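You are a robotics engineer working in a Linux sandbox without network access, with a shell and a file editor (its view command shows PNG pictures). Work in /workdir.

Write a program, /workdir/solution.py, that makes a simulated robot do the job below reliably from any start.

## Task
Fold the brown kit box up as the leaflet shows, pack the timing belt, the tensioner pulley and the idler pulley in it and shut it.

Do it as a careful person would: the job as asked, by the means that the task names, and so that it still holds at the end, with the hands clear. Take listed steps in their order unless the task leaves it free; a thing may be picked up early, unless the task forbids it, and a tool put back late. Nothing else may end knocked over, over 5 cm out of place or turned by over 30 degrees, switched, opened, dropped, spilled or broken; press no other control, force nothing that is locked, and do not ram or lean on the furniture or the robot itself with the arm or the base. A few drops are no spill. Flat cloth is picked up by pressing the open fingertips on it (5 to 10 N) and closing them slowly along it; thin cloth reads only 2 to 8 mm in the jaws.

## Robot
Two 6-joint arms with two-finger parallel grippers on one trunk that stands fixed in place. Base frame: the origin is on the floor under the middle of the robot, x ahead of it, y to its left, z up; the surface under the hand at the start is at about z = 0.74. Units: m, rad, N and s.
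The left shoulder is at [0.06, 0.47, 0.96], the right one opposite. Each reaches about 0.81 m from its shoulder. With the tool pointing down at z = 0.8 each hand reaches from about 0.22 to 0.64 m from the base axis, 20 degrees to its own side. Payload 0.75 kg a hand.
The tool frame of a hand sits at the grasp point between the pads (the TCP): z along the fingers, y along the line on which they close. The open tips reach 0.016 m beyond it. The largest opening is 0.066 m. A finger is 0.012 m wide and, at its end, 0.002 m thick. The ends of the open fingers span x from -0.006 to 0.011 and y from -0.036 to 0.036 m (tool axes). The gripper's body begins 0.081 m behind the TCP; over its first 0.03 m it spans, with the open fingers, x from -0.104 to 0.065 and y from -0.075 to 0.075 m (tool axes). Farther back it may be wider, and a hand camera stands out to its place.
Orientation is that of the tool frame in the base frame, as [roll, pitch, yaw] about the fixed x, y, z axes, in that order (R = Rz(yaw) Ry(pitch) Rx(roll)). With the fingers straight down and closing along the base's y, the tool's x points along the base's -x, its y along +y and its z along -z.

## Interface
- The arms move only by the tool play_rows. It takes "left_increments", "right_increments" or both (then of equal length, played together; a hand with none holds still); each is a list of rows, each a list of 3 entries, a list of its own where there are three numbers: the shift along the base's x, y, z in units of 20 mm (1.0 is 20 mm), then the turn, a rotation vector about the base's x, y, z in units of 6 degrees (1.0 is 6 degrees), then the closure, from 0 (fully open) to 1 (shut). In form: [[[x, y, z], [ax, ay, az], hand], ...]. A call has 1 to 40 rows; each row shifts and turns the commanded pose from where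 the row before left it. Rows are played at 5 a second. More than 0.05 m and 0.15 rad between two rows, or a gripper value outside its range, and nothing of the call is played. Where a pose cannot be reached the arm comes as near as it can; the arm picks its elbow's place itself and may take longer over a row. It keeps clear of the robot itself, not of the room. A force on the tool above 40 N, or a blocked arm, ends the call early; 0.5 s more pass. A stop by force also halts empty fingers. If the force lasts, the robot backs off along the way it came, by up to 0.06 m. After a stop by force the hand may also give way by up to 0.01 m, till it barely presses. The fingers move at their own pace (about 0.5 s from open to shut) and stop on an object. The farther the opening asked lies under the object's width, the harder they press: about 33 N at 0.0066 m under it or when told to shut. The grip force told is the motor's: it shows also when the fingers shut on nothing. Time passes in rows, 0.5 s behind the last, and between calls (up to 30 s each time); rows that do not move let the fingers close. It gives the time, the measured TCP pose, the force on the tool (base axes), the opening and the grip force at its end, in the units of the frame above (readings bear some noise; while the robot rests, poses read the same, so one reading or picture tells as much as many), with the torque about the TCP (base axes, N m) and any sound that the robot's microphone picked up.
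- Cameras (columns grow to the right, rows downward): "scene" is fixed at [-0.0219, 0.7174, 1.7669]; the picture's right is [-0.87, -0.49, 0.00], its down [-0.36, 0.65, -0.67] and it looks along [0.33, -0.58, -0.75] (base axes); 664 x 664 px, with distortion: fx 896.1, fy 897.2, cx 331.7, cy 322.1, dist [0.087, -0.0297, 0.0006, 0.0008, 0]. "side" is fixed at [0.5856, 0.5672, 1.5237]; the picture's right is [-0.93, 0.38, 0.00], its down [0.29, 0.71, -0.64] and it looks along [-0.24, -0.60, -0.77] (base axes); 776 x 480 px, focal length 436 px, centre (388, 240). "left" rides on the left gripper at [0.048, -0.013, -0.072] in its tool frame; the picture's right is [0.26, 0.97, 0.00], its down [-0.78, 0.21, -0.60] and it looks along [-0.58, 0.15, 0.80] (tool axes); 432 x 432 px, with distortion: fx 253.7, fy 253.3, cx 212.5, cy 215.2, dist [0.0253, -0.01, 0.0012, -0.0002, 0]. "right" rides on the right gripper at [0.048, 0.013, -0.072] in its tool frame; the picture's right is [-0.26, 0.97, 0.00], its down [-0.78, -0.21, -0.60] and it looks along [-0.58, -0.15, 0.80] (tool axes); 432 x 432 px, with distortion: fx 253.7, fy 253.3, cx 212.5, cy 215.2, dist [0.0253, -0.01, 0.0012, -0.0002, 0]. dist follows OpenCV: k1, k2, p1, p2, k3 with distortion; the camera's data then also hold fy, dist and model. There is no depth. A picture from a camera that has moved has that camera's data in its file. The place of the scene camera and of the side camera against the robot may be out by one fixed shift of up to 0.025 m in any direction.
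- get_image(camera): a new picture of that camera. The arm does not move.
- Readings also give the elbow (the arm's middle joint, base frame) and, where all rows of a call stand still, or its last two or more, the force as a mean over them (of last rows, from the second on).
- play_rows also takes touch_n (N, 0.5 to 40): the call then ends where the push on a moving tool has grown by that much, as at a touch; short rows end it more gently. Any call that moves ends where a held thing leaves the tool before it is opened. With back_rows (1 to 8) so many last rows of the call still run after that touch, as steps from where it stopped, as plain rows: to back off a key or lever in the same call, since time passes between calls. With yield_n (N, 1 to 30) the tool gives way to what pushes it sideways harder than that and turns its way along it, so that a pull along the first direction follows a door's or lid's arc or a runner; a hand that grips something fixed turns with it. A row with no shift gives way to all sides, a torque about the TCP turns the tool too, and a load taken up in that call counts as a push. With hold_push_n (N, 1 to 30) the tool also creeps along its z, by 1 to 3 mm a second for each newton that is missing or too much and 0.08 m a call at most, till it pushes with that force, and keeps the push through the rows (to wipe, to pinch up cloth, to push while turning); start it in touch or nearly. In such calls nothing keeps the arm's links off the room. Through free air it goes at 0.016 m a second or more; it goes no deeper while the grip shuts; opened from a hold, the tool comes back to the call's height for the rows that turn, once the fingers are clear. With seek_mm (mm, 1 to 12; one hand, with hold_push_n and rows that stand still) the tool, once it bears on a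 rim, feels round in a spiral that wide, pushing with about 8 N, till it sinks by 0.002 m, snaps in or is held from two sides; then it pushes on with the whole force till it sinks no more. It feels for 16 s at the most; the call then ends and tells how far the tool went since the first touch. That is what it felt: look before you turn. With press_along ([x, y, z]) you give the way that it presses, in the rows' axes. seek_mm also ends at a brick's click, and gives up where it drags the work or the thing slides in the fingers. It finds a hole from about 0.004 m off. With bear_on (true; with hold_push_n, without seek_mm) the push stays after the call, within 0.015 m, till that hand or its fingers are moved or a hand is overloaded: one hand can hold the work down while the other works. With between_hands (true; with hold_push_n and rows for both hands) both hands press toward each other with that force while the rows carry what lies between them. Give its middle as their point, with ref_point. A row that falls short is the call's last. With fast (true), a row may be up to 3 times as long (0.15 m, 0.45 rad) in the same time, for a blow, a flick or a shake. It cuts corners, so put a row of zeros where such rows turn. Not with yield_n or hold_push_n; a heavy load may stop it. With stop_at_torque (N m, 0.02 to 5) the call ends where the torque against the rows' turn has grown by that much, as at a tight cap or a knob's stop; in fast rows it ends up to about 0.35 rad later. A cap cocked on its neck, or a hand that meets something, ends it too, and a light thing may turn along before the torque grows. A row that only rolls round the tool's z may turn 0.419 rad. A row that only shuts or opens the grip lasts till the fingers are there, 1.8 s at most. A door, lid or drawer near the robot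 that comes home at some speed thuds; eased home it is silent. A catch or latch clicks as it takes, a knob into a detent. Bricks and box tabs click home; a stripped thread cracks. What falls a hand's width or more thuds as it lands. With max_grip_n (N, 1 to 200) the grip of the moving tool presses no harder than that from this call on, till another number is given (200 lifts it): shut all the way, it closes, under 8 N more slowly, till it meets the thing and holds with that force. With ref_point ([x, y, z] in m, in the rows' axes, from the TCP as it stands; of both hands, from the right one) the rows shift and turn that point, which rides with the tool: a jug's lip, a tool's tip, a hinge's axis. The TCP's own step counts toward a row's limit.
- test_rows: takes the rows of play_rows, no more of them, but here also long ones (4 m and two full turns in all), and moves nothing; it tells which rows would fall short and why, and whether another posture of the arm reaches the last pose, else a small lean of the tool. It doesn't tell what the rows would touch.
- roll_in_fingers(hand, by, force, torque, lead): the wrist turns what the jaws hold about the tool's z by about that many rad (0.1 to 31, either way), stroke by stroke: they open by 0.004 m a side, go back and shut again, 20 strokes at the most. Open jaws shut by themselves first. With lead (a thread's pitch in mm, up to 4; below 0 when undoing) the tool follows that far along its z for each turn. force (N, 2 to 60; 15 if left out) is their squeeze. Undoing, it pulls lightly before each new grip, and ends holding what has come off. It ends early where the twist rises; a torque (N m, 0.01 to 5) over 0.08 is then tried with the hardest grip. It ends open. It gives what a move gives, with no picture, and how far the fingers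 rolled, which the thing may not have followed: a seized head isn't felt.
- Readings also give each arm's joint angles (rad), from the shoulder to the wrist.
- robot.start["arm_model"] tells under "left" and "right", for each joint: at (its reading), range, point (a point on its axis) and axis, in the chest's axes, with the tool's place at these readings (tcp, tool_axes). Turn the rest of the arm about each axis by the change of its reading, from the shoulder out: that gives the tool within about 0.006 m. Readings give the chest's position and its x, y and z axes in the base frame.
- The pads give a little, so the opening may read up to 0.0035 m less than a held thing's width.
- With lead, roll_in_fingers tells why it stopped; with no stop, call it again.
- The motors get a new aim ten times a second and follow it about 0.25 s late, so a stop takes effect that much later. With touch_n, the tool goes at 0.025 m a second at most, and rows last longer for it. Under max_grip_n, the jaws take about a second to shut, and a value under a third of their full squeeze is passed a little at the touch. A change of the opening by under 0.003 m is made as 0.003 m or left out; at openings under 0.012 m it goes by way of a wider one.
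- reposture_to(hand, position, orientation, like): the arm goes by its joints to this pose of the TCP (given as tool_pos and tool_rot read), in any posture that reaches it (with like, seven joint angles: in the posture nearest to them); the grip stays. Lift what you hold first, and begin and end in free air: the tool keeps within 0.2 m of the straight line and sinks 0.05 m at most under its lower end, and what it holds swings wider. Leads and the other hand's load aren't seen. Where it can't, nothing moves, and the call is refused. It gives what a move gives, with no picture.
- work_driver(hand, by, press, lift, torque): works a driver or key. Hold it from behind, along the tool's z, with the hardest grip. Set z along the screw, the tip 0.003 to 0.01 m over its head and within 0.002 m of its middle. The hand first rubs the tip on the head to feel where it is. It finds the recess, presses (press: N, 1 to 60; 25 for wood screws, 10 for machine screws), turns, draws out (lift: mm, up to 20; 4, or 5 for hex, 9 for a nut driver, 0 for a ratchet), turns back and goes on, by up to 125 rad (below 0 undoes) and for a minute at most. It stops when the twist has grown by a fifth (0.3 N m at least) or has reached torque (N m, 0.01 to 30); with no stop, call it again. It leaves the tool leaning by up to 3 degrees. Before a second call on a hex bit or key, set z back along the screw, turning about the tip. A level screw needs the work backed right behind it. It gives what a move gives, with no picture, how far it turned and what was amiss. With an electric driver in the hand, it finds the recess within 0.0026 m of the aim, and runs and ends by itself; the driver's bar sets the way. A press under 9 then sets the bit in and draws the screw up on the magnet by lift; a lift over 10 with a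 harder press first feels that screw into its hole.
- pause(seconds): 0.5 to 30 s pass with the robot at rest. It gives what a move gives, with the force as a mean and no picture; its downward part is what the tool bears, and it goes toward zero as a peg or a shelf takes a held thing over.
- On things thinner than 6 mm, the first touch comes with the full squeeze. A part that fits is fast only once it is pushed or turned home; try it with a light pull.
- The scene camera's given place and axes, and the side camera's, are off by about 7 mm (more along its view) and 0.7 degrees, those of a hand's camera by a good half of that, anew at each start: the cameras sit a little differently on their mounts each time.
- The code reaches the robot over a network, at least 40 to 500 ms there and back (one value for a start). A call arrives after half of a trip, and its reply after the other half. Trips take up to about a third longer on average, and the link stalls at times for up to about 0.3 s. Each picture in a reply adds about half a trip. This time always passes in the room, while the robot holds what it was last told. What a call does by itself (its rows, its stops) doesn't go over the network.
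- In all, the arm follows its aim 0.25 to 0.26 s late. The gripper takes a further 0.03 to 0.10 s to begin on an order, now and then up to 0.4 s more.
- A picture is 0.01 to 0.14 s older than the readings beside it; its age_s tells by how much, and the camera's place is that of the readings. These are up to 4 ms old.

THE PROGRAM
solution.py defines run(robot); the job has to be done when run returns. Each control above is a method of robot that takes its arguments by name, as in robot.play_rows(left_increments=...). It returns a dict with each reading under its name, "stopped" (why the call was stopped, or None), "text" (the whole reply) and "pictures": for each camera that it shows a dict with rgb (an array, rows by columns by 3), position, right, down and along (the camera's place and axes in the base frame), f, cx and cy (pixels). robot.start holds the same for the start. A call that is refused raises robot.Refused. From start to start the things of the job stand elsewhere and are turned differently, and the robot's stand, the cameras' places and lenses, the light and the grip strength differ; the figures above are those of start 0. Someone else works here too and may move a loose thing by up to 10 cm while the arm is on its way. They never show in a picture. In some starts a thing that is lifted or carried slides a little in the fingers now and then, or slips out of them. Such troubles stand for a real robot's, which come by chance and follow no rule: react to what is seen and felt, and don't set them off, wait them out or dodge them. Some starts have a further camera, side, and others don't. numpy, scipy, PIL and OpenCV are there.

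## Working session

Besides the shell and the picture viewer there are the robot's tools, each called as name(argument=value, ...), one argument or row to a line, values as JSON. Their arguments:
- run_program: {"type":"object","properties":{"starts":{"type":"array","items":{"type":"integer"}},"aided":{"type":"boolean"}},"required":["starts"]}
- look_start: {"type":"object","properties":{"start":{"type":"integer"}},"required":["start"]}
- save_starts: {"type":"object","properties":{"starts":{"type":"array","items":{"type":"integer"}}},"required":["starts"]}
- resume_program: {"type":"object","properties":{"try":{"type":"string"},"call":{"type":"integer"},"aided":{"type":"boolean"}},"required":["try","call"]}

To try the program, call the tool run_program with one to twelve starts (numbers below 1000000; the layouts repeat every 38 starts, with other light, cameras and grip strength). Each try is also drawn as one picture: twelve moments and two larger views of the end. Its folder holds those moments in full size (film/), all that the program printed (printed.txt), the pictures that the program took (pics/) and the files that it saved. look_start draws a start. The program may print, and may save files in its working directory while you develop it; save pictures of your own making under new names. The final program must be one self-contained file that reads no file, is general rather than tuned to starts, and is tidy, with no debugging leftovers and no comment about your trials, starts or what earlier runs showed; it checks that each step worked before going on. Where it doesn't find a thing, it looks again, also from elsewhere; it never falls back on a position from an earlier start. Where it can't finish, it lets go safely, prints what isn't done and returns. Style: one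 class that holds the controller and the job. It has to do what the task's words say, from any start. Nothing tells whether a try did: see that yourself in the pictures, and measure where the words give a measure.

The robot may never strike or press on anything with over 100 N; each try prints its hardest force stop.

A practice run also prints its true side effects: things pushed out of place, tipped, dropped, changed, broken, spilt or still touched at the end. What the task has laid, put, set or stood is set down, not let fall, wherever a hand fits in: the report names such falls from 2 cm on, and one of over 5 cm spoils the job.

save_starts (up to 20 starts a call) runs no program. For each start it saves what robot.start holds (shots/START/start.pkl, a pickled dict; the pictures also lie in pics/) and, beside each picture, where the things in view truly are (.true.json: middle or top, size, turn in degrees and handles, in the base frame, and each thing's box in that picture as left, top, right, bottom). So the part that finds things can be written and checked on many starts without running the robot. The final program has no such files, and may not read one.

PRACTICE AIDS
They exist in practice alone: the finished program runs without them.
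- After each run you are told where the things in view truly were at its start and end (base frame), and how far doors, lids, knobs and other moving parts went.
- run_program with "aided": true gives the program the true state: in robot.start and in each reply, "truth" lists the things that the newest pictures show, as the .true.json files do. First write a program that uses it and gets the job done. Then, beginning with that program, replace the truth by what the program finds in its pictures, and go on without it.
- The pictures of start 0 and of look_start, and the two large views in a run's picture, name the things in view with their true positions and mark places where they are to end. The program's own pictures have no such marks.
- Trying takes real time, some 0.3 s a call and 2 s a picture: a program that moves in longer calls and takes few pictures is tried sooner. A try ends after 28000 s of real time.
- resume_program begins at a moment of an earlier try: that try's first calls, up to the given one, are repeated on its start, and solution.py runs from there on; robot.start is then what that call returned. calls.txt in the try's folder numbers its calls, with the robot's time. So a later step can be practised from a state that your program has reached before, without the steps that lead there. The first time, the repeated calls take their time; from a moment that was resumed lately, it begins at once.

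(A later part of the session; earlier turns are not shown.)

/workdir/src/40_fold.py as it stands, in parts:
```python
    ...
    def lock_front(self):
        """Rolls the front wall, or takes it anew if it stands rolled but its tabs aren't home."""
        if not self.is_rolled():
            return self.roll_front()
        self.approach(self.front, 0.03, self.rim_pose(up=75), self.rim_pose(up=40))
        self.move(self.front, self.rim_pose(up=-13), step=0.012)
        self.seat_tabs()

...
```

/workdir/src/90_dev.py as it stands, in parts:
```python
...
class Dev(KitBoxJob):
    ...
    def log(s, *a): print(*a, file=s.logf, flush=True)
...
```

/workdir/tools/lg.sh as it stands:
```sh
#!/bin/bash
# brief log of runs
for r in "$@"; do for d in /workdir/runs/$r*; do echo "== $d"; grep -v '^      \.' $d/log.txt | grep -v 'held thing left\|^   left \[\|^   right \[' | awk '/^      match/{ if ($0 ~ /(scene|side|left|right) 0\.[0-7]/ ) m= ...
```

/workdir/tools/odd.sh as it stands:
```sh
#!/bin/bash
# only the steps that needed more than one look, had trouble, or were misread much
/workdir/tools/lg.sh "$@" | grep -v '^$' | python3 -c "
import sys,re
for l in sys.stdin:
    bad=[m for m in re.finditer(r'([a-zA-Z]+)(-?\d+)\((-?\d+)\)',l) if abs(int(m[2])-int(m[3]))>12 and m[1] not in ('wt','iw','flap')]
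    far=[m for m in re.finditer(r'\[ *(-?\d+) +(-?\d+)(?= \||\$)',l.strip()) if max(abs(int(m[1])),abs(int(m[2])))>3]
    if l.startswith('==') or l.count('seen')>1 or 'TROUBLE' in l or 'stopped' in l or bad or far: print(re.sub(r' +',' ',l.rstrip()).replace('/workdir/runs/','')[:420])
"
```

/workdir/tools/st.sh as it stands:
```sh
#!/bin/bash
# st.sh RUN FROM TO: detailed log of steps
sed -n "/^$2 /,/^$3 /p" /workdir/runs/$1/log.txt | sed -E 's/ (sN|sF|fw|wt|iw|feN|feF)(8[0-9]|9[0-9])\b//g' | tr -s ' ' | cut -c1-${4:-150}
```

```bash
cd /workdir && tools/odd.sh 068 2>&1 | cut -c1-330; tools/st.sh 068_start555 8 17 190 | head -120
```

```text
== 068_start295
3 slide_blank t=108 | seen [-5 8 -4] [ 0 -1 | seen [-5 6 -3] [0 0
== 068_start533
2 clear_bench t=81 | low belt:left:0.57 belt:scene:0.79 pulley:right:0.00 pulley:scene:0.00 pulley:side:0.29 belt:left:0.30 | TROUBLE the timing belt is no longer where it was ['clear_bench:1379', 'set_aside:1371', 'transfer:1305'] | seen [-1 0 0] [-1 1 | low pulley:right:0.00 pulley:scene:0.00 pulley:side:0.30 | seen [0 1 0] [-
== 068_start535
== 068_start539
3 slide_blank t=118 | seen [ 3 17 -3] [0 1 | seen [ 1 8 -3] [0 1
== 068_start540
3 slide_blank t=124 | seen [-7 13 -2] [0 1 | seen [-3 7 -2] [0 1
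== 068_start547
3 slide_blank t=119 | seen [-2 -8 3] [-1 0 | seen [-1 -8 3] [-1 0
8 pick_up_ear[1] t=342 | seen [ 0 -1 1] feF4 [0 1 | seen [1 1 0] feF25 [0 0
== 068_start549
== 068_start551
3 slide_blank t=163 | seen [ 7 -17 5] [ 0 -1 | seen [ 2 -8 3] [ 0 -1
19 turn_wing[1] t=896 | seen [0 4 0] bw46(40) lid-2(4) wN86(81) wF82 [-1 -4
== 068_start552
3 slide_blank t=144 | seen [-1 4 4] [-1 1 | seen [ 1 -1 2] [-1 1
8 pick_up_ear[1] t=375 | seen [0 1 0] feF-2 [0 0 | seen [ 2 -1 1] feF20 [-1 2
24 pack tensioner pulley t=1088 | TROUBLE the tensioner pulley isn't in the jaws ['pack:1409', 'put_in:1389', 'transfer:1312'] | seen [0 0 0] bw39 lid6 [0 1 | seen [0 0 0] bw39 lid6 [0 1
== 068_start553
2 clear_bench t=77 | low belt:left:0.72 pulley:right:0.00 | TROUBLE the tensioner pulley is no longer where it was ['clear_bench:1379', 'set_aside:1371', 'transfer:1305'] | seen [0 0 0] [0 1 | seen [0 0 0] [0 1
3 slide_blank t=149 | seen [15 0 5] [-1 1 | seen [ 6 -4 2] [0 1
== 068_start555
2 clear_bench t=69 | low pulley:right:0.72 | TROUBLE the idler pulley isn't in the jaws ['clear_bench:1379', 'set_aside:1371', 'transfer:1312'] | seen [0 0 0] [-1 -1 | seen [0 0 0] [-1 -1
16 lock_front t=620 | seen [ -4 -16 0] fw68(51) wt5(56) iw82(53) beN80(86) sF84 [-2 16 | seen [ 2 17 1] fw14 wt57 iw102(82) feN98(92) beN80(86) sF72(66) feF90 [-1 3 | seen [-3 -2 0] fw14 wt55 iw56 feN91(83) beN80(86) sF67 feF86(83) [0 2 | seen [-2 -2 0] fw13 wt56 iw56 feN90(83) beN80(86) [-1 1 | TROUBLE could not lock the front 
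== 068_start556
8 pick_up_ear[1] t=373 | seen [2 0 1] feF6 [-1 0 | seen [1 0 0] feF28 [-1 1
12 turn_ear[-1] t=547 | seen [-4 -3 -1] sN85 feN83 feF92(76) [-1 1
8 pick_up_ear[1] t=353
 .pick_up_ear:870 F[ 117.3 -120.3 16.4] e[-0.5 0.7 3.6] F[1 0 2] g65.6 | box [ 0 -1] -1 beN-42
 .pick_up_ear:871 F[ 114.8 -121.4 1.1] e[-2.8 -0.3 -1.7] F[-4 -1 6] g65.8 | box [ 0 -1] -1 beN-42
 .pick_up_ear:875 F[ 116.8 -119. 1.2] e[ 1.8 2.2 -0.1] F[ 4 -2 3] g66.0 | box [ 0 -1] -1 beN-42
 .pick_up_ear:877 F[ 117.2 -118.9 1.3] e[ 0.2 -0. 0.3] F[-9 -9 8] g66.0 | box [ 0 -1] -1 beN-42
 .pick_up_ear:877 F[ 117.3 -119. 1.4] e[ 0.2 -0.2 0.3] F[-11 -11 7] g66.0 | box [ 0 -1] -1 beN-42
 .pick_up_ear:877 F[ 118.4 -118.1 1.3] e[ 1.1 0.8 -0.1] F[-6 -7 4] g66.0 | box [ 1 -1] -1 beN-42
 .pick_up_ear:880 F[118.5 -96.7 56.3] e[ 0.3 -5. -4.3] F[ 5 3 -3] g65.6 | box [1 0] -1 beN-42 feF17
 seen [2 1 0] feF15 [-1 -1
9 lift_side[1] t=375
 .lift_side:890 F[ 130.4 -139.4 32.8] e[-0.6 1.3 -0.4] F[-7 -1 3] g65.6 | box [-1 -1] -1 beN-42 feF17
 .lift_side:891 F[ 133.9 -103.2 13.4] e[ 2.8 -4.7 -0.4] F[ 4 -1 2] g2.1 | box [ 0 -1] -0 beN-42 sF2 feF50
 .lift_side:897 F[ 113.3 -103.6 35.7] e[ 4. -5.1 -0.1] F[1 0 3] g2.2 | box [ 0 -1] -0 beN-42 sF46 feF50
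 .lift_side:899 F[ 124.7 -105.2 26.7] e[ 2. -6.7 -0.5] F[-3 0 1] g2.1 | box [-2 -2] -1 beN-42 sF22 feF50
 .lift_side:900 F[ 99.5 -139.5 65.6] e[ 1.8 -2.6 -0.4] F[ 6 1 -4] g20.2 | box [-2 -2] -1 beN-42 sF22 feF29
 seen [-1 -1 0] sF25 feF28 [-1 -1
10 sweep_side[1] t=403
 .sweep_side:924 F[121.6 -63.9 10.6] e[ 2.5 -2.9 1.5] F[-9 -4 2] g65.8 | box [-1 -1] -1 beN-42 sF22 feF29
 .sweep_side:928 F[ 63.8 -62.4 39.4] e[-1.4 -1.4 -5.4] F[14 4 -6] g66.0 | box [-4 -2] -2 beN-42 feF29
 .sweep_side:930 F[ 89.8 -89.1 26.7] e[-8.4 0.6 -1.2] F[-5 -1 1] g66.0 | box [-6 -3] -3 beN-42 feF-25
 .sweep_side:931 F[ 35.1 -61.1 23.9] e[ 8.9 -0.4 8.6] F[ 4 -1 13] g65.9 | box [-6 -3] -3 feN-42 beN-42 sF138 feF-7 beF-6
 .sweep_side:934 F[ 74.3 -60.5 37.9] e[-1.8 0.5 -2.1] F[-8 -4 2] g65.8 | box [-6 -3] -3 beN-42 feF-4 beF-5
 seen [-6 -2 -2] feF-3 beF-6 [ 0 -1
11 turn_ear[1] t=449
 .pin:779 B[-8.1 64.5 14. ] e[2. 2.4 0. ] F[-4 3 3] g0.0 | box [-3 3] -1 feN-42 beN-42 beF-5
 .pin:780 B[-8.1 62.9 4.7] e[ 1.9 0.9 -0.3] F[-4 6 13] g0.0 | box [-3 2] -1 feN-42 beN-42 beF-5
 .turn_ear:948 F[ 104.9 -124.5 59.2] e[-0.7 -0.5 1.9] F[1 1 2] g65.8 | box [-3 2] -1 beN-42 feF-4 beF-5
 .turn_ear:949 F[ 102.9 -123.7 28.7] e[ 0.8 0.4 -0.8] F[2 1 2] g65.8 | box [-3 2] -1 beN-42 feF-4 beF-5
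 .turn_ear:950 F[ 100.4 -123.6 27.1] e[-1.5 0.5 -2.4] F[-4 -2 4] g2.1 | box [-3 2] -1 beN-42 feF-4 beF-5
 .turn_ear:951 F[ 75.3 -62. 29.3] e[-0.5 -1.3 -2.6] F[-8 -7 1] g2.0 | box [-3 1] -1 beN-42 feF141 beF-5
 .turn_ear:953 F[ 63.8 -93.9 30.5] e[ 0.1 0.5 -2.5] F[ 8 4 -3] g2.0 | box [-2 1] -1 feN-42 beN-42 beF-5
 .turn_ear:954 F[ 66.5 -94.3 78.9] e[-1.5 0.1 -3.8] F[-1 0 -4] g19.6 | box [-2 1] -1 beN-42 beF-5
 seen [-1 2 1] [-1 -1
12 turn_ear[-1] t=487
 .turn_ear:948 F[-106.4 -121.9 60. ] e[0.4 0.1 1.6] F[1 1 3] g66.0 | box [-1 -1] -1 feN-42 beN-42 beF-5
 .turn_ear:949 F[-109.2 -121.6 29.8] e[-1.4 0.4 -0.6] F[2 0 2] g66.0 | box [-1 -1] -1 feN-42 beN-42 beF-5
 .turn_ear:950 F[-109.9 -122.6 27.9] e[-2.1 -0.5 -2.5] F[ 0 -1 0] g2.0 | box [-2 -1] -1 feN-20 beN-42 beF-5
 .turn_ear:951 F[-77.9 -62.4 29.1] e[-1.9 -1.7 -2.8] F[-4 -5 -1] g2.0 | box [-2 -2] -1 feN140 beN-42 beF-5
 .turn_ear:953 F[-65.9 -95.6 29.9] e[-2.2 -1.1 -3.1] F[ 3 4 -5] g2.0 | box [-1 -2] -1 beN-42 beF-5
 .turn_ear:954 F[-69.9 -94.6 80. ] e[-1.9 -0.1 -2.8] F[ 0 -2 -3] g20.0 | box [-1 -2] -1 beN-42 beF-5
 seen [ 0 0 -1] feN78 [ 0 -2
13 sweep_ear[1] t=534
 .pin:779 F[-11.7 -60.2 15.6] e[-1.8 1.8 1.6] F[-1 -1 2] g0.0 | box [-3 1] -1 beN-42 beF-5
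 .pin:780 F[-10.2 -64.3 2.6] e[-0.3 -2.3 -2.4] F[-6 -3 15] g0.0 | box [-2 1] -1 beN-42 beF-5
 .sweep_ear:968 B[142.1 109. 23.3] e[-1.2 0.9 -3.9] F[-5 2 2] g0.0 | box [-2 1] -1 beF-5
 .sweep_ear:969 B[76.4 49.9 38.7] e[-0.9 -2. 3.2] F[-7 8 2] g0.0 | box [-2 1] -1 sF75 beF152
 .sweep_ear:971 B[ 78.8 109.7 37.4] e[2.5 0.1 1.8] F[ 5 -7 -2] g0.0 | box [-1 1] -1 sF75 beF89
 seen [0 3 0] sF76 beF88 [ 0 -2
14 sweep_ear[-1] t=565
 .sweep_ear:968 B[-143.6 81.6 26.9] e[-1.9 -2.7 1.3] F[ 1 -1 2] g0.0 | box [ 0 -2] -1 beN-42 sF75 beF89
 .sweep_ear:969 B[-63.7 56.5 33.4] e[2.6 1.9 1.1] F[-4 8 3] g0.0 | box [ 0 -2] -1 beN145 sF75 beF89
 .sweep_ear:971 B[-63.9 112.3 30.6] e[ 1.3 0. -1.8] F[ 3 -6 -3] g0.0 | box [ 0 -2] -1 beN86 sF75
 seen [0 0 0] beN82(86) [-1 -2
15 lift_front[] t=588
 .lift_front:993 F[ -77.7 -217.2 7.8] e[ 0.2 -2.1 -1.2] F[-4 0 3] g0.0 | box [-1 -3] -1 beN86 beF89
 .lift_front:994 B[-100.9 9.7 57.8] e[-4.4 -0.2 1.8] F[ 0 -1 1] g39.9 | box [-1 -3] -1 beN86 sF75 beF89
 .lift_front:995 B[-92.7 12.4 26.2] e[3.8 2.4 0.2] F[-1 -1 3] g39.9 | box [-1 -3] -1 beN86 sF75 beF89
 .lift_front:996 B[-93.1 12.2 25.2] e[ 3.4 2.3 -0.9] F[-3 3 2] g2.0 | box [ 3 -1] -1 beN86 sF75 beF89
 .lift_front:999 B[-91.8 13.1 51. ] e[ 4.6 3. -3. ] F[ 0 0 -3] g2.0 | box [3 0] -1 beN86 sF75 beF89
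 .lift_front:1000 F[ -74.8 -187.3 3.1] e[ 2.9 -9.3 -2.8] F[-3 -9 2] g0.0 | box [9 4] -1 beN86 sF75 beF89
 .lift_front:1001 B[-86.9 19.1 25.1] e[ 9.5 8.9 -0.9] F[ 0 4 14] g2.1 | box [9 5] -1 fw8 wt5 iw4 beN86 sF75 beF89
 .lift_front:1002 F[ -76.5 -152.7 69.2] e[ 1.4 -1.5 0.2] F[-1 -4 -2] g14.1 | box [9 5] -1 fw45 wt11 iw10 beN86 sF75 beF89
 .lift_front:1004 F[ -75.1 -213.9 22.5] e[2.7 1. 2.5] F[3 0 0] g0.0 | box [9 5] -1 fw19 beN86 sF75 beF89
 .lift_front:1005 B[-89.9 15.5 21.4] e[ 6.5 5.5 -4.6] F[0 1 2] g29.6 | box [9 5] -1 fw19 beN86 sF75 beF89
 seen [10 5 0] fw20 [-1 -1
16 lock_front t=620
 .pin:779 B[13.2 53.4 13.3] e[-1.8 -1.7 -0.7] F[-5 5 2] g0.0 | box [-1 -1] -1 fw19 beN86 sF75 beF89
 .pin:780 B[15.5 54.6 3.7] e[ 0.6 -0.5 -1.3] F[-2 1 19] g0.0 | box [-1 -1] -1 fw19 beN86 sF75 beF89
 .roll_front:1012 F[ -0.6 -210.5 13.5] e[-0.7 -0.5 0.5] F[-4 1 2] g0.0 | box [-1 -1] -1 fw19 beN86 sF75 beF89
 .roll_front:1013 F[ 1.3 -120.5 74.5] e[ 1.2 -0.1 1.9] F[-4 -4 3] g46.2 | box [ 0 -1] -1 wt7 iw6 beN86 sF75 beF89
 .roll_front:1014 F[ 2.2 -75.6 22.4] e[ 2.2 -2.9 1.5] F[-3 -3 5] g44.0 | box [ 0 -1] -1 iw21 beN86 beF89
 >> stopped in row 3 (right hand): the held thing left the tool; the commanded pose is now the measured one
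 .roll_front:1015 F[ 1.8 -79.1 12. ] e[ 1.7 -0.8 0.7] F[-4 -4 7] g29.5 | box [-2 0] -1 iw51 beN86 beF89
 .roll_front:1016 F[ 2.3 -79.3 7.9] e[ 2.3 -1.2 0.9] F[-5 -5 6] g29.3 | box [-2 0] -1 iw55 beN86 beF89
 .seat_tabs:1023 F[ 1.8 -83.4 7.5] e[1.6 4.7 0.6] F[ 4 5 -4] g19.4 | box [-3 1] -1 beN86 beF89
 .seat_tabs:1029 F[ 1.7 -83.6 7.8] e[1.5 4.5 1.4] F[0 3 7] g19.1 | box [-3 1] -1 beN86 beF89
 .seat_tabs:1029 F[ 1.8 -83.8 7.9] e[1.6 4.3 2. ] F[ 1 2 14] g18.9 | box [-3 1] -1 beN86 beF89
 .seat_tabs:1029 F[ 1.8 -83.9 8. ] e[1.7 4.2 2.6] F[-3 -2 20] g18.8 | box [-3 1] -1 beN86 beF89
 .seat_tabs:1029 F[ 1.9 -84.1 8.1] e[1.7 4. 3.2] F[-3 0 28] g18.6 | box [-3 1] -1 beN86 beF89
 .seat_tabs:1029 F[ 1.9 -84.2 8. ] e[1.7 3.9 3.6] F[ 0 1 32] g18.5 | box [-3 1] -1 beN86 beF89
 .seat_tabs:1029 F[ 2.1 -84.4 7.1] e[2. 3.7 2.8] F[-1 2 32] g18.6 | box [-3 1] -1 beN86 beF89
 .seat_tabs:1029 F[ 1.9 -84. 6.3] e[1.7 4. 2.3] F[-3 -1 32] g18.6 | box [-3 1] -1 beN86 beF89
 .seat_tabs:1029 F[ 1.9 -84.1 6.1] e[1.7 3.8 2.3] F[-1 1 33] g18.5 | box [-3 1] -1 beN86 beF89
 .seat_tabs:1029 F[ 2. -84.3 5.7] e[1.8 3.6 2. ] F[-2 1 34] g18.4 | box [-3 1] -1 beN86 beF89
 .seat_tabs:1029 F[ 2.4 -84.2 4.4] e[2.2 3.7 0.8] F[ 0 1 34] g18.5 | box [-3 1] -1 beN86 beF89
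 .seat_tabs:1029 F[ 1.3 -84.3 0.7] e[ 1.1 3.7 -2.8] F[ 0 1 33] g18.1 | box [-3 1] -1 wt77 beN86 beF89
 .seat_tabs:1029 F[ 1.3 -84.3 0.7] e[ 1.1 3.7 -2.7] F[ 0 1 37] g18.1 | box [-3 1] -1 wt77 beN86 beF89
 .seat_tabs:1029 F[ 1.3 -84.3 0.7] e[ 1.1 3.7 -2.7] F[-1 2 37] g18.0 | box [-3 1] -1 wt77 beN86 beF89
 .seat_tabs:1029 F[ 1.3 -84.3 0.7] e[ 1.1 3.7 -2.7] F[ 0 2 37] g18.0 | box [-3 1] -1 wt77 beN86 beF89
 .seat_tabs:1030 F[ 0.9 -86.6 0. ] e[ 0.9 1.5 -0.6] F[2 3 5] g24.5 | box [-4 1] -1 wt77 beN86 beF89
 seen [ -4 -16 0] fw68(51) wt5(56)(53) beN80(86) [-2 16
 .roll_front:1012 F[ -0.6 -211.1 12.2] e[-0.6 -1. -0.8] F[-3 1 2] g0.0 | box [-2 17] -0 fw51 wt56 iw53 beN86 beF89
 .roll_front:1013 F[ -0.9 -116.7 74.1] e[-0.9 3.8 1.5] F[-5 -2 2] g46.9 | box [-2 17] -0 fw51 wt56 iw53 beN86 beF89
 .roll_front:1014 F[ 7.5 -98.2 15.7] e[ 7.5 -25.1 -5.2] F[ -7 -13 4] g44.9 | box [ 1 20] 1 fw3 iw56 beN86 beF89
 .roll_front:1015 F[ 7.5 -96.4 9.6] e[ 7.6 -18. -1.8] F[ -5 -11 5] g44.4 | box [ 1 20] 1 fw3 iw67 beN86 beF89
 .roll_front:1016 F[ 7.6 -96.2 5.5] e[ 7.7 -17.8 -1.5] F[ -5 -11 6] g44.3 | box [ 1 20] 1 wt103 iw69 beN86 beF89
 .seat_tabs:1023 F[ 7.4 -89.1 16.8] e[ 7.2 -0.9 9.8] F[4 3 5] g19.7 | box [ 1 20] 1 iw69 beN86 beF89
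 .seat_tabs:1029 F[ 7.5 -89.2 16.9] e[ 7.2 -1. 10.5] F[ 1 0 16] g19.7 | box [ 1 20] 1 iw70 beN86 beF89
 .seat_tabs:1029 F[ 7.5 -88.5 15.2] e[ 7.2 -0.3 9.3] F[ 2 2 18] g20.0 | box [ 1 20] 1 iw75 beN86 beF89
 .seat_tabs:1029 F[ 3.4 -92.8 5. ] e[ 3.3 -4.4 -0.5] F[ 3 1 14] g0.0 | box [ 1 19] 1 beN86 beF89
 .seat_tabs:1029 F[ 3.4 -92.9 5.1] e[ 3.3 -4.5 0.1] F[-1 -2 19] g0.0 | box [ 1 19] 1 beN86 beF89
 .seat_tabs:1029 F[ 3.5 -92.8 5.2] e[ 3.4 -4.5 0.8] F[ 1 0 28] g0.0 | box [ 1 19] 1 beN86 beF89
 .seat_tabs:1029 F[ 3.5 -92.9 5.3] e[ 3.4 -4.6 1.3] F[ 1 -1 34] g0.0 | box [ 1 19] 1 beN86 beF89
 .seat_tabs:1029 F[ 3.5 -92.8 5.2] e[ 3.4 -4.5 1.2] F[ 1 0 35] g0.0 | box [ 1 19] 1 beN86 beF89
 .seat_tabs:1029 F[ 3.5 -92.8 5.3] e[ 3.4 -4.5 1.3] F[ 0 0 35] g0.0 | box [ 1 19] 1 beN86 beF89
 .seat_tabs:1029 F[ 3.5 -92.8 5.3] e[ 3.4 -4.5 1.3] F[ 1 -1 36] g0.0 | box [ 1 19] 1 beN86 beF89
 .seat_tabs:1029 F[ 3.5 -92.7 5.3] e[ 3.4 -4.4 1.3] F[ 1 0 34] g0.0 | box [ 1 19] 1 beN86 beF89
 .seat_tabs:1029 F[ 3.5 -92.7 5.3] e[ 3.4 -4.4 1.3] F[ 1 0 35] g0.0 | box [ 1 19] 1 beN86 beF89
 .seat_tabs:1029 F[ 3.5 -92.7 5.3] e[ 3.4 -4.5 1.4] F[ 1 0 35] g0.0 | box [ 1 19] 1 beN86 beF89
 .seat_tabs:1029 F[ 3.5 -92.7 5.3] e[ 3.4 -4.5 1.4] F[ 2 0 35] g0.0 | box [ 1 19] 1 beN86 beF89
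 .seat_tabs:1029 F[ 3.5 -92.7 5.3] e[ 3.4 -4.5 1.4] F[ 1 -1 34] g0.0 | box [ 1 19] 1 beN86 beF89
 .seat_tabs:1030 F[ 1.7 -89.1 6.7] e[ 1.6 -0.8 1.4] F[0 1 0] g23.8 | box [ 1 19] 1 beN86 beF89
 seen [ 2 17 1] fw14 wt57 iw102(82)(92) beN80(86) sF72(66) [-1 3
 .roll_front:1012 F[ 0.5 -212.2 14.3] e[ 0.5 -2.1 1.4] F[-3 0 3] g0.0 | box [-1 3] -0 fw11 beN86 sF63 beF89
 .roll_front:1013 F[ -2. -116.2 73.1] e[-2. 4.3 0.5] F[-5 -1 1] g46.9 | box [-1 3] -0 fw11 beN86 sF62 beF89
 .roll_front:1014 F[ -3.7 -73.4 17.7] e[-3.6 -0.4 -3.2] F[-4 -3 4] g42.3 | box [-1 3] -0 fw12 beN86 sF69 beF89
 .roll_front:1015 F[ -3.2 -74.8 10.9] e[-3.2 3.5 -0.5] F[-5 -2 3] g29.5 | box [-1 3] -0 fw14 beN86 sF69 beF89
 .roll_front:1016 F[ -2.6 -74.8 6.4] e[-2.6 3.4 -0.6] F[-6 -5 3] g29.7 | box [-1 3] -0 fw14 beN86 sF69 beF89
 .seat_tabs:1023 F[ 1. -86. 7.2] e[0.9 2.3 0.2] F[ 5 4 -2] g0.0 | box [-1 3] -0 fw10 beN86 sF64 beF89
 .seat_tabs:1029 F[ 0.7 -86.4 5.3] e[ 0.6 1.9 -1.2] F[-2 1 3] g0.0 | box [-1 3] -0 fw10 beN86 sF66 beF89
```

View /workdir/runs/068_start555/film.png

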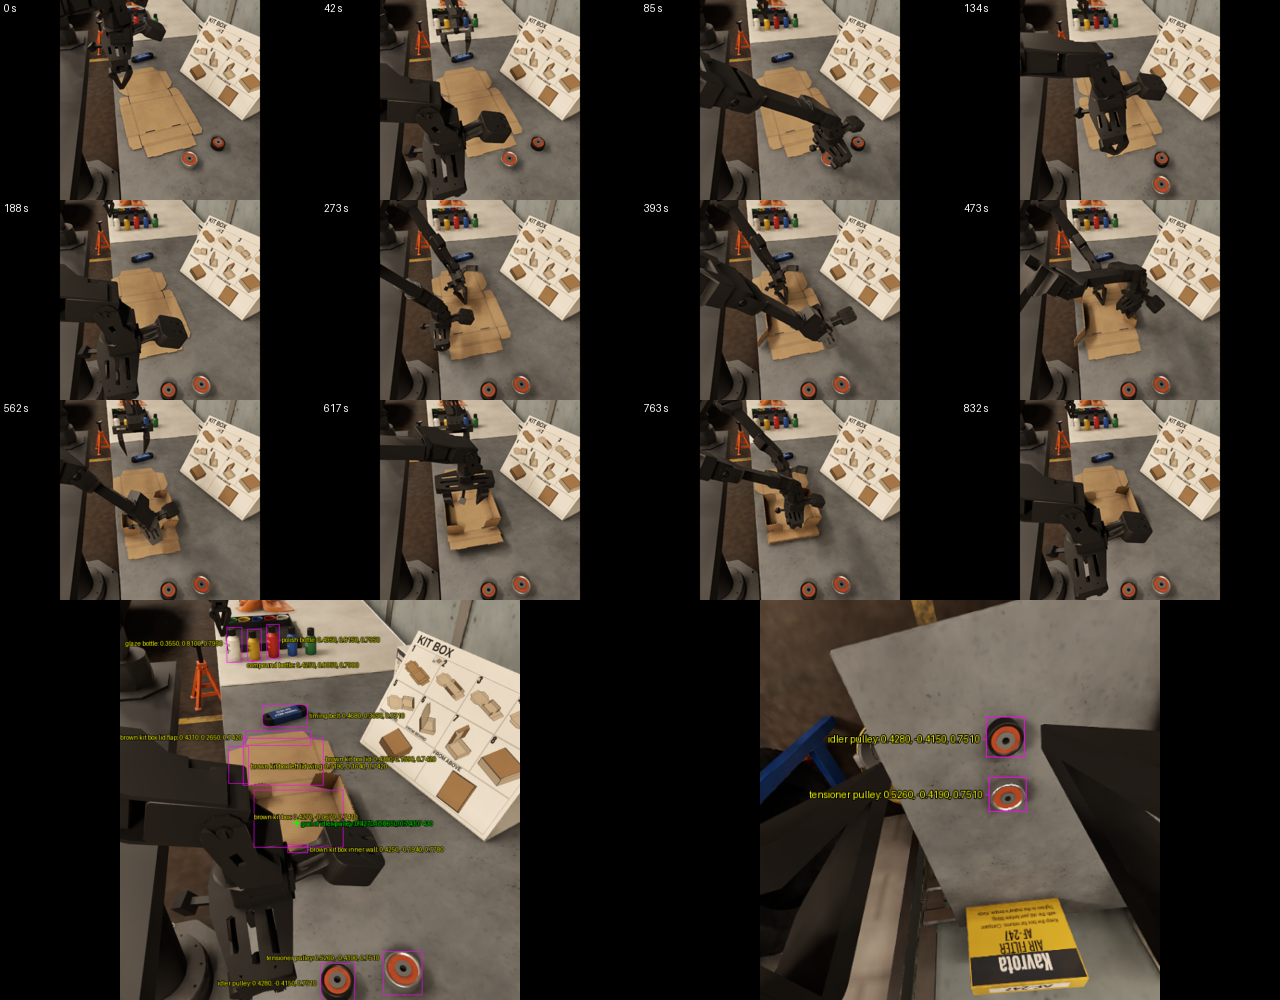

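```bash
cd /workdir && for d in runs/06[678]_*; do echo -n "$(basename $d) "; python3 - $d <<'E'
import sys,re
L=open(sys.argv[1]+'/log.txt').read()
m=re.search(r'^\d+ sweep_side\[1\].*?(?=^\d+ turn_ear)',L,re.S|re.M)[0]
l=[x for x in m.split('\n') if '.sweep_side' in x]
print(re.sub(r' +',' ',l[-2].split('g6')[0].split('F',1)[1]), re.search(r'box (.*?\] -?\d+)',l[0])[1],'->',re.search(r'box (.*?\] -?\d+)',l[-2])[1], re.findall(r'sF\d+',l[-2]), re.findall(r'sF\d+',l[-1]), end=' ')
m=re.search(r'^\d+ lock_front.*',L,re.S|re.M)[0]
l=[x for x in m.split('\n') if '.roll_front' in x][0]
print(re.findall(r'(?:sF|sN|feN|feF)\d+',l), re.findall(r'seat_tabs.*? (g[\d.]+)',m)[0])
E
done; sed -n '/^16 /,/^17 /p' runs/068_start555/log.txt | head -12 | tr -s ' ' | cut -c1-220
```

```text
066_start119 [ 35.1 -64.9 22.4] e[ 9. -4.1 7.1] F[ 5 -1 13]  [-1 -1] -1 -> [-9 -3] -4 ['sF136'] ['sF83'] ['sN90', 'feN83', 'sF75', 'feF81'] g8.3
066_start218 [ 36. -63.9 23.9] e[ 9.8 -3.1 8.5] F[ 5 0 13]  [-1  0] 0 -> [-7 -2] -3 ['sF138'] ['sF84'] ['sN90', 'feN83', 'sF76', 'feF80'] g8.3
066_start232 [ 36.5 -62.4 25.6] e[10.3 -1.7 10.2] F[ 2 -2 13]  [0 1] -0 -> [-4 -2] -3 ['sF138'] ['sF85'] ['sN90', 'feN82', 'sF76', 'feF81'] g8.3
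066_start44 [ 36.3 -64. 24. ] e[10.1 -3.3 8.6] F[ 3 -1 13]  [-1  0] 0 -> [-5 -2] -2 ['sF139'] ['sF85'] ['sN90', 'feN82', 'sF76', 'feF80'] g8.2
066_start50 [ 34.4 -63.4 23.5] e[ 8.3 -2.6 8.2] F[ 2 -1 14]  [-1  0] 0 -> [-10  -4] -4 ['sF136'] ['sF82'] ['sN90', 'feN83', 'sF74', 'feF79'] g8.3
066_start66 [ 37. -63.2 24.4] e[10.8 -2.5 9. ] F[ 4 -2 14]  [-1  1] -0 -> [-6 -1] -3 ['sF137'] ['sF83'] ['sN90', 'feN82', 'sF75', 'feF78'] g8.2
067_start127 [ 37.2 -63.4 23.4] e[11. -2.7 8. ] F[ 1 -3 14]  [-1  1] -1 -> [-7 -2] -3 ['sF137'] ['sF82'] ['sN90', 'feN83', 'sF74', 'feF76'] g8.4
067_start166 [ 38.1 -61.5 25.6] e[11.9 -0.8 10.3] F[ 6 0 12]  [-1  0] -1 -> [-6 -2] -3 ['sF138'] ['sF84'] ['sN90', 'feN82', 'sF76', 'feF81'] g8.4
067_start208 [ 34.8 -63. 25. ] e[ 8.7 -2.2 9.7] F[ 4 0 12]  [0 2] 0 -> [-6  0] -2 ['sF138'] ['sF85'] ['sN90', 'feN82', 'sF77', 'feF78'] g18.4
067_start250 [ 36.4 -63. 23.2] e[10.2 -2.3 7.8] F[ 2 -2 15]  [ 0 -2] 1 -> [-8 -4] -3 ['sF137'] ['sF84'] ['sN90', 'feN82', 'sF75', 'feF81'] g8.2
067_start295 [ 38.8 -62.3 25.5] e[12.6 -1.7 10.1] F[ 4 0 13]  [0 0] -1 -> [-2 -1] -1 ['sF141'] ['sF86'] ['sN90', 'feN82', 'sF78', 'feF81'] g8.1
067_start337 [ 34.2 -63.9 24.4] e[ 8.1 -3.1 9.1] F[ 3 -1 13]  [-1  1] 0 -> [-7 -1] -3 ['sF138'] ['sF84'] ['sN90', 'feN83', 'sF76', 'feF78'] g8.4
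067_start377 [ 36.8 -63.3 23.6] e[10.5 -2.6 8.2] F[ 5 -1 13]  [0 1] -1 -> [-8 -1] -4 ['sF137'] ['sF83'] ['sN90', 'feN82', 'sF75', 'feF74'] g8.4
067_start390 [ 35.9 -63. 25.1] e[ 9.7 -2.3 9.7] F[ 4 0 12]  [1 0] -0 -> [-6 -1] -2 ['sF139'] ['sF85'] ['sN90', 'feN82', 'sF76', 'feF80'] g8.3
067_start78 [ 37.8 -63.2 24.7] e[11.6 -2.5 9.3] F[ 5 0 12]  [0 0] 1 -> [-5 -1] -1 ['sF139'] ['sF85'] ['sN90', 'feN82', 'sF77', 'feF75'] g8.4
067_start87 [ 34.7 -63.7 25.2] e[ 8.5 -2.9 9.9] F[ 6 -1 12]  [-1  1] 0 -> [-6 -1] -3 ['sF140'] ['sF85'] ['sN90', 'feN83', 'sF77', 'feF80'] g8.4
068_start295 [ 36. -63. 24.8] e[ 9.9 -2.3 9.4] F[ 4 -1 12]  [-1 -2] 0 -> [-7 -4] -3 ['sF138'] ['sF84'] ['sN90', 'feN82', 'sF75', 'feF81'] g8.1
068_start533 [ 35.4 -64.2 24.5] e[ 9.4 -3.4 9.2] F[ 3 -3 13]  [-1  0] 1 -> [-8 -2] -2 ['sF137'] ['sF83'] ['sN90', 'feN83', 'sF75', 'feF80'] g8.1
068_start535 [ 36.8 -62.7 24.5] e[10.6 -2. 9. ] F[ 4 -1 13]  [-1  0] -0 -> [-7 -2] -3 ['sF137'] ['sF84'] ['sN90', 'feN83', 'sF76', 'feF80'] g8.3
068_start539 [ 36.9 -61.9 25. ] e[10.7 -1.2 9.6] F[ 4 -1 13]  [-1  2] 0 -> [-7  0] -2 ['sF139'] ['sF84'] ['sN90', 'feN83', 'sF76', 'feF77'] g8.1
068_start540 [ 37.1 -61.8 25.3] e[11. -1. 9.9] F[ 4 -1 13]  [-1  0] -0 -> [-7 -2] -2 ['sF137'] ['sF84'] ['sN90', 'feN82', 'sF76', 'feF81'] g14.7
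068_start547 [ 35.5 -62.3 24.8] e[ 9.4 -1.5 9.5] F[ 5 -1 12]  [-2  0] 1 -> [-8 -3] -2 ['sF137'] ['sF83'] ['sN90', 'feN82', 'sF75', 'feF80'] g8.3
068_start549 [ 34.7 -62.9 24.7] e[ 8.6 -2.1 9.4] F[ 5 -1 12]  [0 0] -0 -> [-8 -3] -3 ['sF136'] ['sF83'] ['sN89', 'feN82', 'sF74', 'feF78'] g8.4
068_start551 [ 36.8 -62.8 25.9] e[10.6 -2. 10.6] F[ 4 -1 13]  [-1  0] -0 -> [-5 -2] -2 ['sF138'] ['sF85'] ['sN90', 'feN82', 'sF77', 'feF80'] g8.2
068_start552 [ 36.3 -64. 24. ] e[10.1 -3.2 8.7] F[ 4 -2 14]  [-1  2] -0 -> [-8 -1] -3 ['sF137'] ['sF84'] ['sN90', 'feN82', 'sF75', 'feF78'] g8.4
068_start553 [ 38.3 -63.6 25.8] e[12.2 -2.9 10.4] F[ 4 -1 13]  [-1  0] -0 -> [-5 -1] -2 ['sF138'] ['sF84'] ['sN90', 'feN83', 'sF75', 'feF80'] g8.3
068_start555 [ 35.1 -61.1 23.9] e[ 8.9 -0.4 8.6] F[ 4 -1 13]  [-1 -1] -1 -> [-6 -3] -3 ['sF138'] ['sF84'] ['sN90', 'feN83', 'sF75', 'feF81'] g19.4
068_start556 [ 38.1 -60.5 26. ] e[11.9 0.2 10.6] F[ 5 -1 11]  [-1 -1] -0 -> [-6 -3] -2 ['sF138'] ['sF84'] ['sN90', 'feN83', 'sF76', 'feF76'] g8.3
16 lock_front t=620
 .pin:779 B[13.2 53.4 13.3] e[-1.8 -1.7 -0.7] F[-5 5 2] g0.0 | box [-1 -1] -1 fw19 sN90 feN83 beN86 sF75 feF81 beF89
 .pin:780 B[15.5 54.6 3.7] e[ 0.6 -0.5 -1.3] F[-2 1 19] g0.0 | box [-1 -1] -1 fw19 sN90 feN83 beN86 sF75 feF81 beF89
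 .roll_front:1012 F[ -0.6 -210.5 13.5] e[-0.7 -0.5 0.5] F[-4 1 2] g0.0 | box [-1 -1] -1 fw19 sN90 feN83 beN86 sF75 feF81 beF89
 .roll_front:1013 F[ 1.3 -120.5 74.5] e[ 1.2 -0.1 1.9] F[-4 -4 3] g46.2 | box [ 0 -1] -1 fw81 wt7 iw6 sN88 feN89 beN86 sF75 feF87 beF89
 .roll_front:1014 F[ 2.2 -75.6 22.4] e[ 2.2 -2.9 1.5] F[-3 -3 5] g44.0 | box [ 0 -1] -1 fw90 wt98 iw21 sN90 feN90 beN86 sF91 feF93 beF89
 >> stopped in row 3 (right hand): the held thing left the tool; the commanded pose is now the measured one
 .roll_front:1015 F[ 1.8 -79.1 12. ] e[ 1.7 -0.8 0.7] F[-4 -4 7] g29.5 | box [-2 0] -1 fw90 wt98 iw51 sN90 feN90 beN86 sF91 feF91 beF89
 .roll_front:1016 F[ 2.3 -79.3 7.9] e[ 2.3 -1.2 0.9] F[-5 -5 6] g29.3 | box [-2 0] -1 fw90 wt98 iw55 sN90 feN90 beN86 sF91 feF90 beF89
 .seat_tabs:1023 F[ 1.8 -83.4 7.5] e[1.6 4.7 0.6] F[ 4 5 -4] g19.4 | box [-3 1] -1 fw89 wt84 iw81 sN90 feN90 beN86 sF91 feF90 beF89
 .seat_tabs:1029 F[ 1.7 -83.6 7.8] e[1.5 4.5 1.4] F[0 3 7] g19.1 | box [-3 1] -1 fw89 wt83 iw83 sN90 feN90 beN86 sF90 feF90 beF89
 .seat_tabs:1029 F[ 1.8 -83.8 7.9] e[1.6 4.3 2. ] F[ 1 2 14] g18.9 | box [-3 1] -1 fw89 wt82 iw83 sN90 feN90 beN86 sF90 feF90 beF89
```

```bash
cd /workdir && for r in 067_start208 068_start540 068_start556 068_start555; do echo == $r; sed -n '/ lock_front/,/seen/p' runs/$r/log.txt | tail -n +6 | sed -E 's/ (sN|sF|feN|feF|beN|beF)[0-9]+//g' | tr -s ' ' | cut -c1-150 | head -20; done
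```

```text
== 067_start208
 .roll_front:995 F[ 2.2 -71.3 24.2] e[2.2 1.3 3.1] F[-3 -3 7] g43.2 | box [0 1] -0 fw91 wt98 iw19
 >> stopped in row 3 (right hand): the held thing left the tool; the commanded pose is now the measured one
 .roll_front:996 F[ 2.9 -77.4 12.7] e[2.9 0.8 1.3] F[0 0 5] g30.0 | box [0 1] -0 fw90 wt97 iw52
 .roll_front:997 F[ 2.5 -77.3 6.8] e[ 2.4 0.7 -0.2] F[-2 -2 4] g30.2 | box [0 1] -0 fw90 wt98 iw55
 .seat_tabs:1004 F[ 2.4 -83.4 7.1] e[2.3 4.7 0.1] F[ 6 5 -4] g18.4 | box [0 0] -0 fw89 wt80 iw87
 .seat_tabs:1010 F[ 2.6 -83.7 6.8] e[2.4 4.4 0.3] F[5 5 9] g17.8 | box [0 0] -0 fw89 wt79 iw89
 .seat_tabs:1010 F[ 2.6 -87.1 6.5] e[2.5 1.1 0.5] F[ 2 2 14] g10.8 | box [0 0] -0 fw90 wt70 iw107
 .seat_tabs:1010 F[ 2.4 -88.1 6.2] e[2.4 0.1 0.7] F[ 2 3 17] g8.4 | box [0 0] -0 fw90 wt72 iw108
 .seat_tabs:1010 F[ 2.4 -88.2 5.8] e[2.4 0. 0.8] F[-1 1 22] g8.4 | box [0 0] -0 fw90 wt74 iw106
 .seat_tabs:1010 F[ 2.5 -88. 4.8] e[2.5 0.2 0.3] F[ 3 3 26] g8.4 | box [0 0] -0 fw90 wt78 iw102
 >> heard: click, click
 .seat_tabs:1010 F[ 2.5 -88. 4.4] e[2.5 0.2 0.4] F[ 4 3 30] g8.4 | box [0 0] -0 fw90 wt81 iw100
 .seat_tabs:1011 F[ 2.4 -88.8 5.1] e[ 2.3 -0.6 0.7] F[-1 -1 1] g24.4 | box [0 0] -0 fw90 wt81 iw98
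 seen [ 1 -1 0] fw90 wt66(81) iw83(98)(90) [-1 1
== 068_start540
 >> stopped in row 15 (right hand): the held thing left the tool; the commanded pose is now the measured one
 .roll_front:1014 F[ 2.6 -73.4 22.5] e[ 2.6 -0.7 1.6] F[-3 -3 10] g42.7 | box [0 1] 0 fw91 wt98 iw24
 >> stopped in row 3 (right hand): the held thing left the tool; the commanded pose is now the measured one
 .roll_front:1015 F[ 3.1 -78.9 12.7] e[ 3.1 -0.7 1.3] F[-3 -5 7] g29.0 | box [0 1] 0 fw90 wt98 iw52
 .roll_front:1016 F[ 3.5 -79.2 8.4] e[ 3.4 -1.2 1.4] F[-4 -6 7] g28.8 | box [0 1] 0 fw90 wt98 iw56
 .seat_tabs:1023 F[ 3.3 -86.1 7.8] e[3.2 2. 0.8] F[ 4 5 -1] g14.7 | box [0 1] 0 fw89 wt73 iw99
 .seat_tabs:1029 F[ 3.5 -89.2 7.9] e[ 3.5 -1. 1.4] F[ 2 3 11] g8.4 | box [0 1] 0 fw90 wt72 iw109
 .seat_tabs:1029 F[ 3.7 -89.3 7.8] e[ 3.6 -1.1 1.8] F[ 0 1 14] g8.4 | box [0 1] 0 fw90 wt72 iw108
 .seat_tabs:1029 F[ 3.7 -89.2 7.6] e[ 3.6 -1.1 2.1] F[ 0 1 19] g8.4 | box [0 1] 0 fw90 wt74 iw106
 .seat_tabs:1029 F[ 3.8 -89.4 7. ] e[ 3.7 -1.1 2. ] F[ 1 1 24] g8.6 | box [0 1] 0 fw90 wt79 iw102
 >> heard: click, click
 .seat_tabs:1029 F[ 3.8 -89.3 6.8] e[ 3.7 -1.1 2.3] F[-1 0 28] g8.6 | box [0 1] 0 fw90 wt81 iw100
 .seat_tabs:1030 F[ 2.1 -90.7 6.8] e[ 2.2 -2.4 -0. ] F[ 2 4 -2] g24.4 | box [0 0] 0 fw90 wt81 iw98
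 seen [1 0 0] fw90 wt61(81) iw88(98)(90)(90) [-1 0
== 068_start556
 .roll_front:1014 F[ 1.4 -71.5 23.9] e[1.4 1.3 2.9] F[-4 -5 7] g42.3 | box [0 1] 0 fw91 wt98 iw23
 >> stopped in row 3 (right hand): the held thing left the tool; the commanded pose is now the measured one
 .roll_front:1015 F[ 1.3 -76.5 11.3] e[ 1.2 1.7 -0.1] F[3 2 3] g29.3 | box [0 1] 0 fw90 wt98 iw54
 .roll_front:1016 F[ 0.1 -76.6 8.3] e[0.1 1.4 1.3] F[-3 -3 7] g29.1 | box [0 1] 0 fw90 wt98 iw56
 .seat_tabs:1023 F[ 0.3 -86.6 8.9] e[0.3 1.6 1.9] F[4 3 0] g8.3 | box [0 1] 0 fw90 wt71 iw109
 .seat_tabs:1029 F[ 0.5 -86.5 8.8] e[0.4 1.7 2.3] F[ 1 3 11] g8.3 | box [0 1] 0 fw90 wt71 iw109
 .seat_tabs:1029 F[ 0.5 -86.5 8.7] e[0.4 1.7 2.7] F[ 1 3 16] g8.3 | box [0 1] 0 fw90 wt72 iw108
 .seat_tabs:1029 F[ 0.5 -86.5 8.4] e[0.4 1.7 2.9] F[ 2 4 22] g8.3 | box [0 1] 0 fw90 wt74 iw107
 .seat_tabs:1029 F[ 0.3 -86.6 8.3] e[0.2 1.6 3.3] F[ 0 1 25] g8.3 | box [0 1] 0 fw90 wt76 iw104
 .seat_tabs:1029 F[ 0.2 -86.6 7.9] e[0.1 1.6 3.4] F[ 0 0 29] g8.3 | box [0 1] 0 fw90 wt79 iw101
 >> heard: click, click
 .seat_tabs:1029 F[ 0.2 -86.3 7.1] e[0.1 1.9 3. ] F[ 1 1 33] g8.3 | box [0 1] 0 fw90 wt81 iw100
 .seat_tabs:1030 F[ 0.2 -88.9 7.6] e[ 0.1 -0.6 0.5] F[ 3 2 -2] g24.3 | box [0 1] 0 fw90 wt81 iw98
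 seen [0 1 0] fw89 wt79 iw112(98)(90)(90) [0 0
== 068_start555
 .roll_front:1014 F[ 2.2 -75.6 22.4] e[ 2.2 -2.9 1.5] F[-3 -3 5] g44.0 | box [ 0 -1] -1 fw90 wt98 iw21
 >> stopped in row 3 (right hand): the held thing left the tool; the commanded pose is now the measured one
 .roll_front:1015 F[ 1.8 -79.1 12. ] e[ 1.7 -0.8 0.7] F[-4 -4 7] g29.5 | box [-2 0] -1 fw90 wt98 iw51
 .roll_front:1016 F[ 2.3 -79.3 7.9] e[ 2.3 -1.2 0.9] F[-5 -5 6] g29.3 | box [-2 0] -1 fw90 wt98 iw55
 .seat_tabs:1023 F[ 1.8 -83.4 7.5] e[1.6 4.7 0.6] F[ 4 5 -4] g19.4 | box [-3 1] -1 fw89 wt84 iw81
 .seat_tabs:1029 F[ 1.7 -83.6 7.8] e[1.5 4.5 1.4] F[0 3 7] g19.1 | box [-3 1] -1 fw89 wt83 iw83
 .seat_tabs:1029 F[ 1.8 -83.8 7.9] e[1.6 4.3 2. ] F[ 1 2 14] g18.9 | box [-3 1] -1 fw89 wt82 iw83
 .seat_tabs:1029 F[ 1.8 -83.9 8. ] e[1.7 4.2 2.6] F[-3 -2 20] g18.8 | box [-3 1] -1 fw89 wt82 iw84
 .seat_tabs:1029 F[ 1.9 -84.1 8.1] e[1.7 4. 3.2] F[-3 0 28] g18.6 | box [-3 1] -1 fw89 wt82 iw84
 .seat_tabs:1029 F[ 1.9 -84.2 8. ] e[1.7 3.9 3.6] F[ 0 1 32] g18.5 | box [-3 1] -1 fw89 wt81 iw85
 .seat_tabs:1029 F[ 2.1 -84.4 7.1] e[2. 3.7 2.8] F[-1 2 32] g18.6 | box [-3 1] -1 fw89 wt81 iw86
 .seat_tabs:1029 F[ 1.9 -84. 6.3] e[1.7 4. 2.3] F[-3 -1 32] g18.6 | box [-3 1] -1 fw89 wt81 iw86
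 .seat_tabs:1029 F[ 1.9 -84.1 6.1] e[1.7 3.8 2.3] F[-1 1 33] g18.5 | box [-3 1] -1 fw89 wt80 iw87
 .seat_tabs:1029 F[ 2. -84.3 5.7] e[1.8 3.6 2. ] F[-2 1 34] g18.4 | box [-3 1] -1 fw89 wt80 iw87
 .seat_tabs:1029 F[ 2.4 -84.2 4.4] e[2.2 3.7 0.8] F[ 0 1 34] g18.5 | box [-3 1] -1 fw89 wt80 iw88
 .seat_tabs:1029 F[ 1.3 -84.3 0.7] e[ 1.1 3.7 -2.8] F[ 0 1 33] g18.1 | box [-3 1] -1 fw89 wt77 iw92
 .seat_tabs:1029 F[ 1.3 -84.3 0.7] e[ 1.1 3.7 -2.7] F[ 0 1 37] g18.1 | box [-3 1] -1 fw89 wt77 iw92
 .seat_tabs:1029 F[ 1.3 -84.3 0.7] e[ 1.1 3.7 -2.7] F[-1 2 37] g18.0 | box [-3 1] -1 fw89 wt77 iw92
 .seat_tabs:1029 F[ 1.3 -84.3 0.7] e[ 1.1 3.7 -2.7] F[ 0 2 37] g18.0 | box [-3 1] -1 fw89 wt77 iw92
 .seat_tabs:1030 F[ 0.9 -86.6 0. ] e[ 0.9 1.5 -0.6] F[2 3 5] g24.5 | box [-4 1] -1 fw89 wt77 iw91
```

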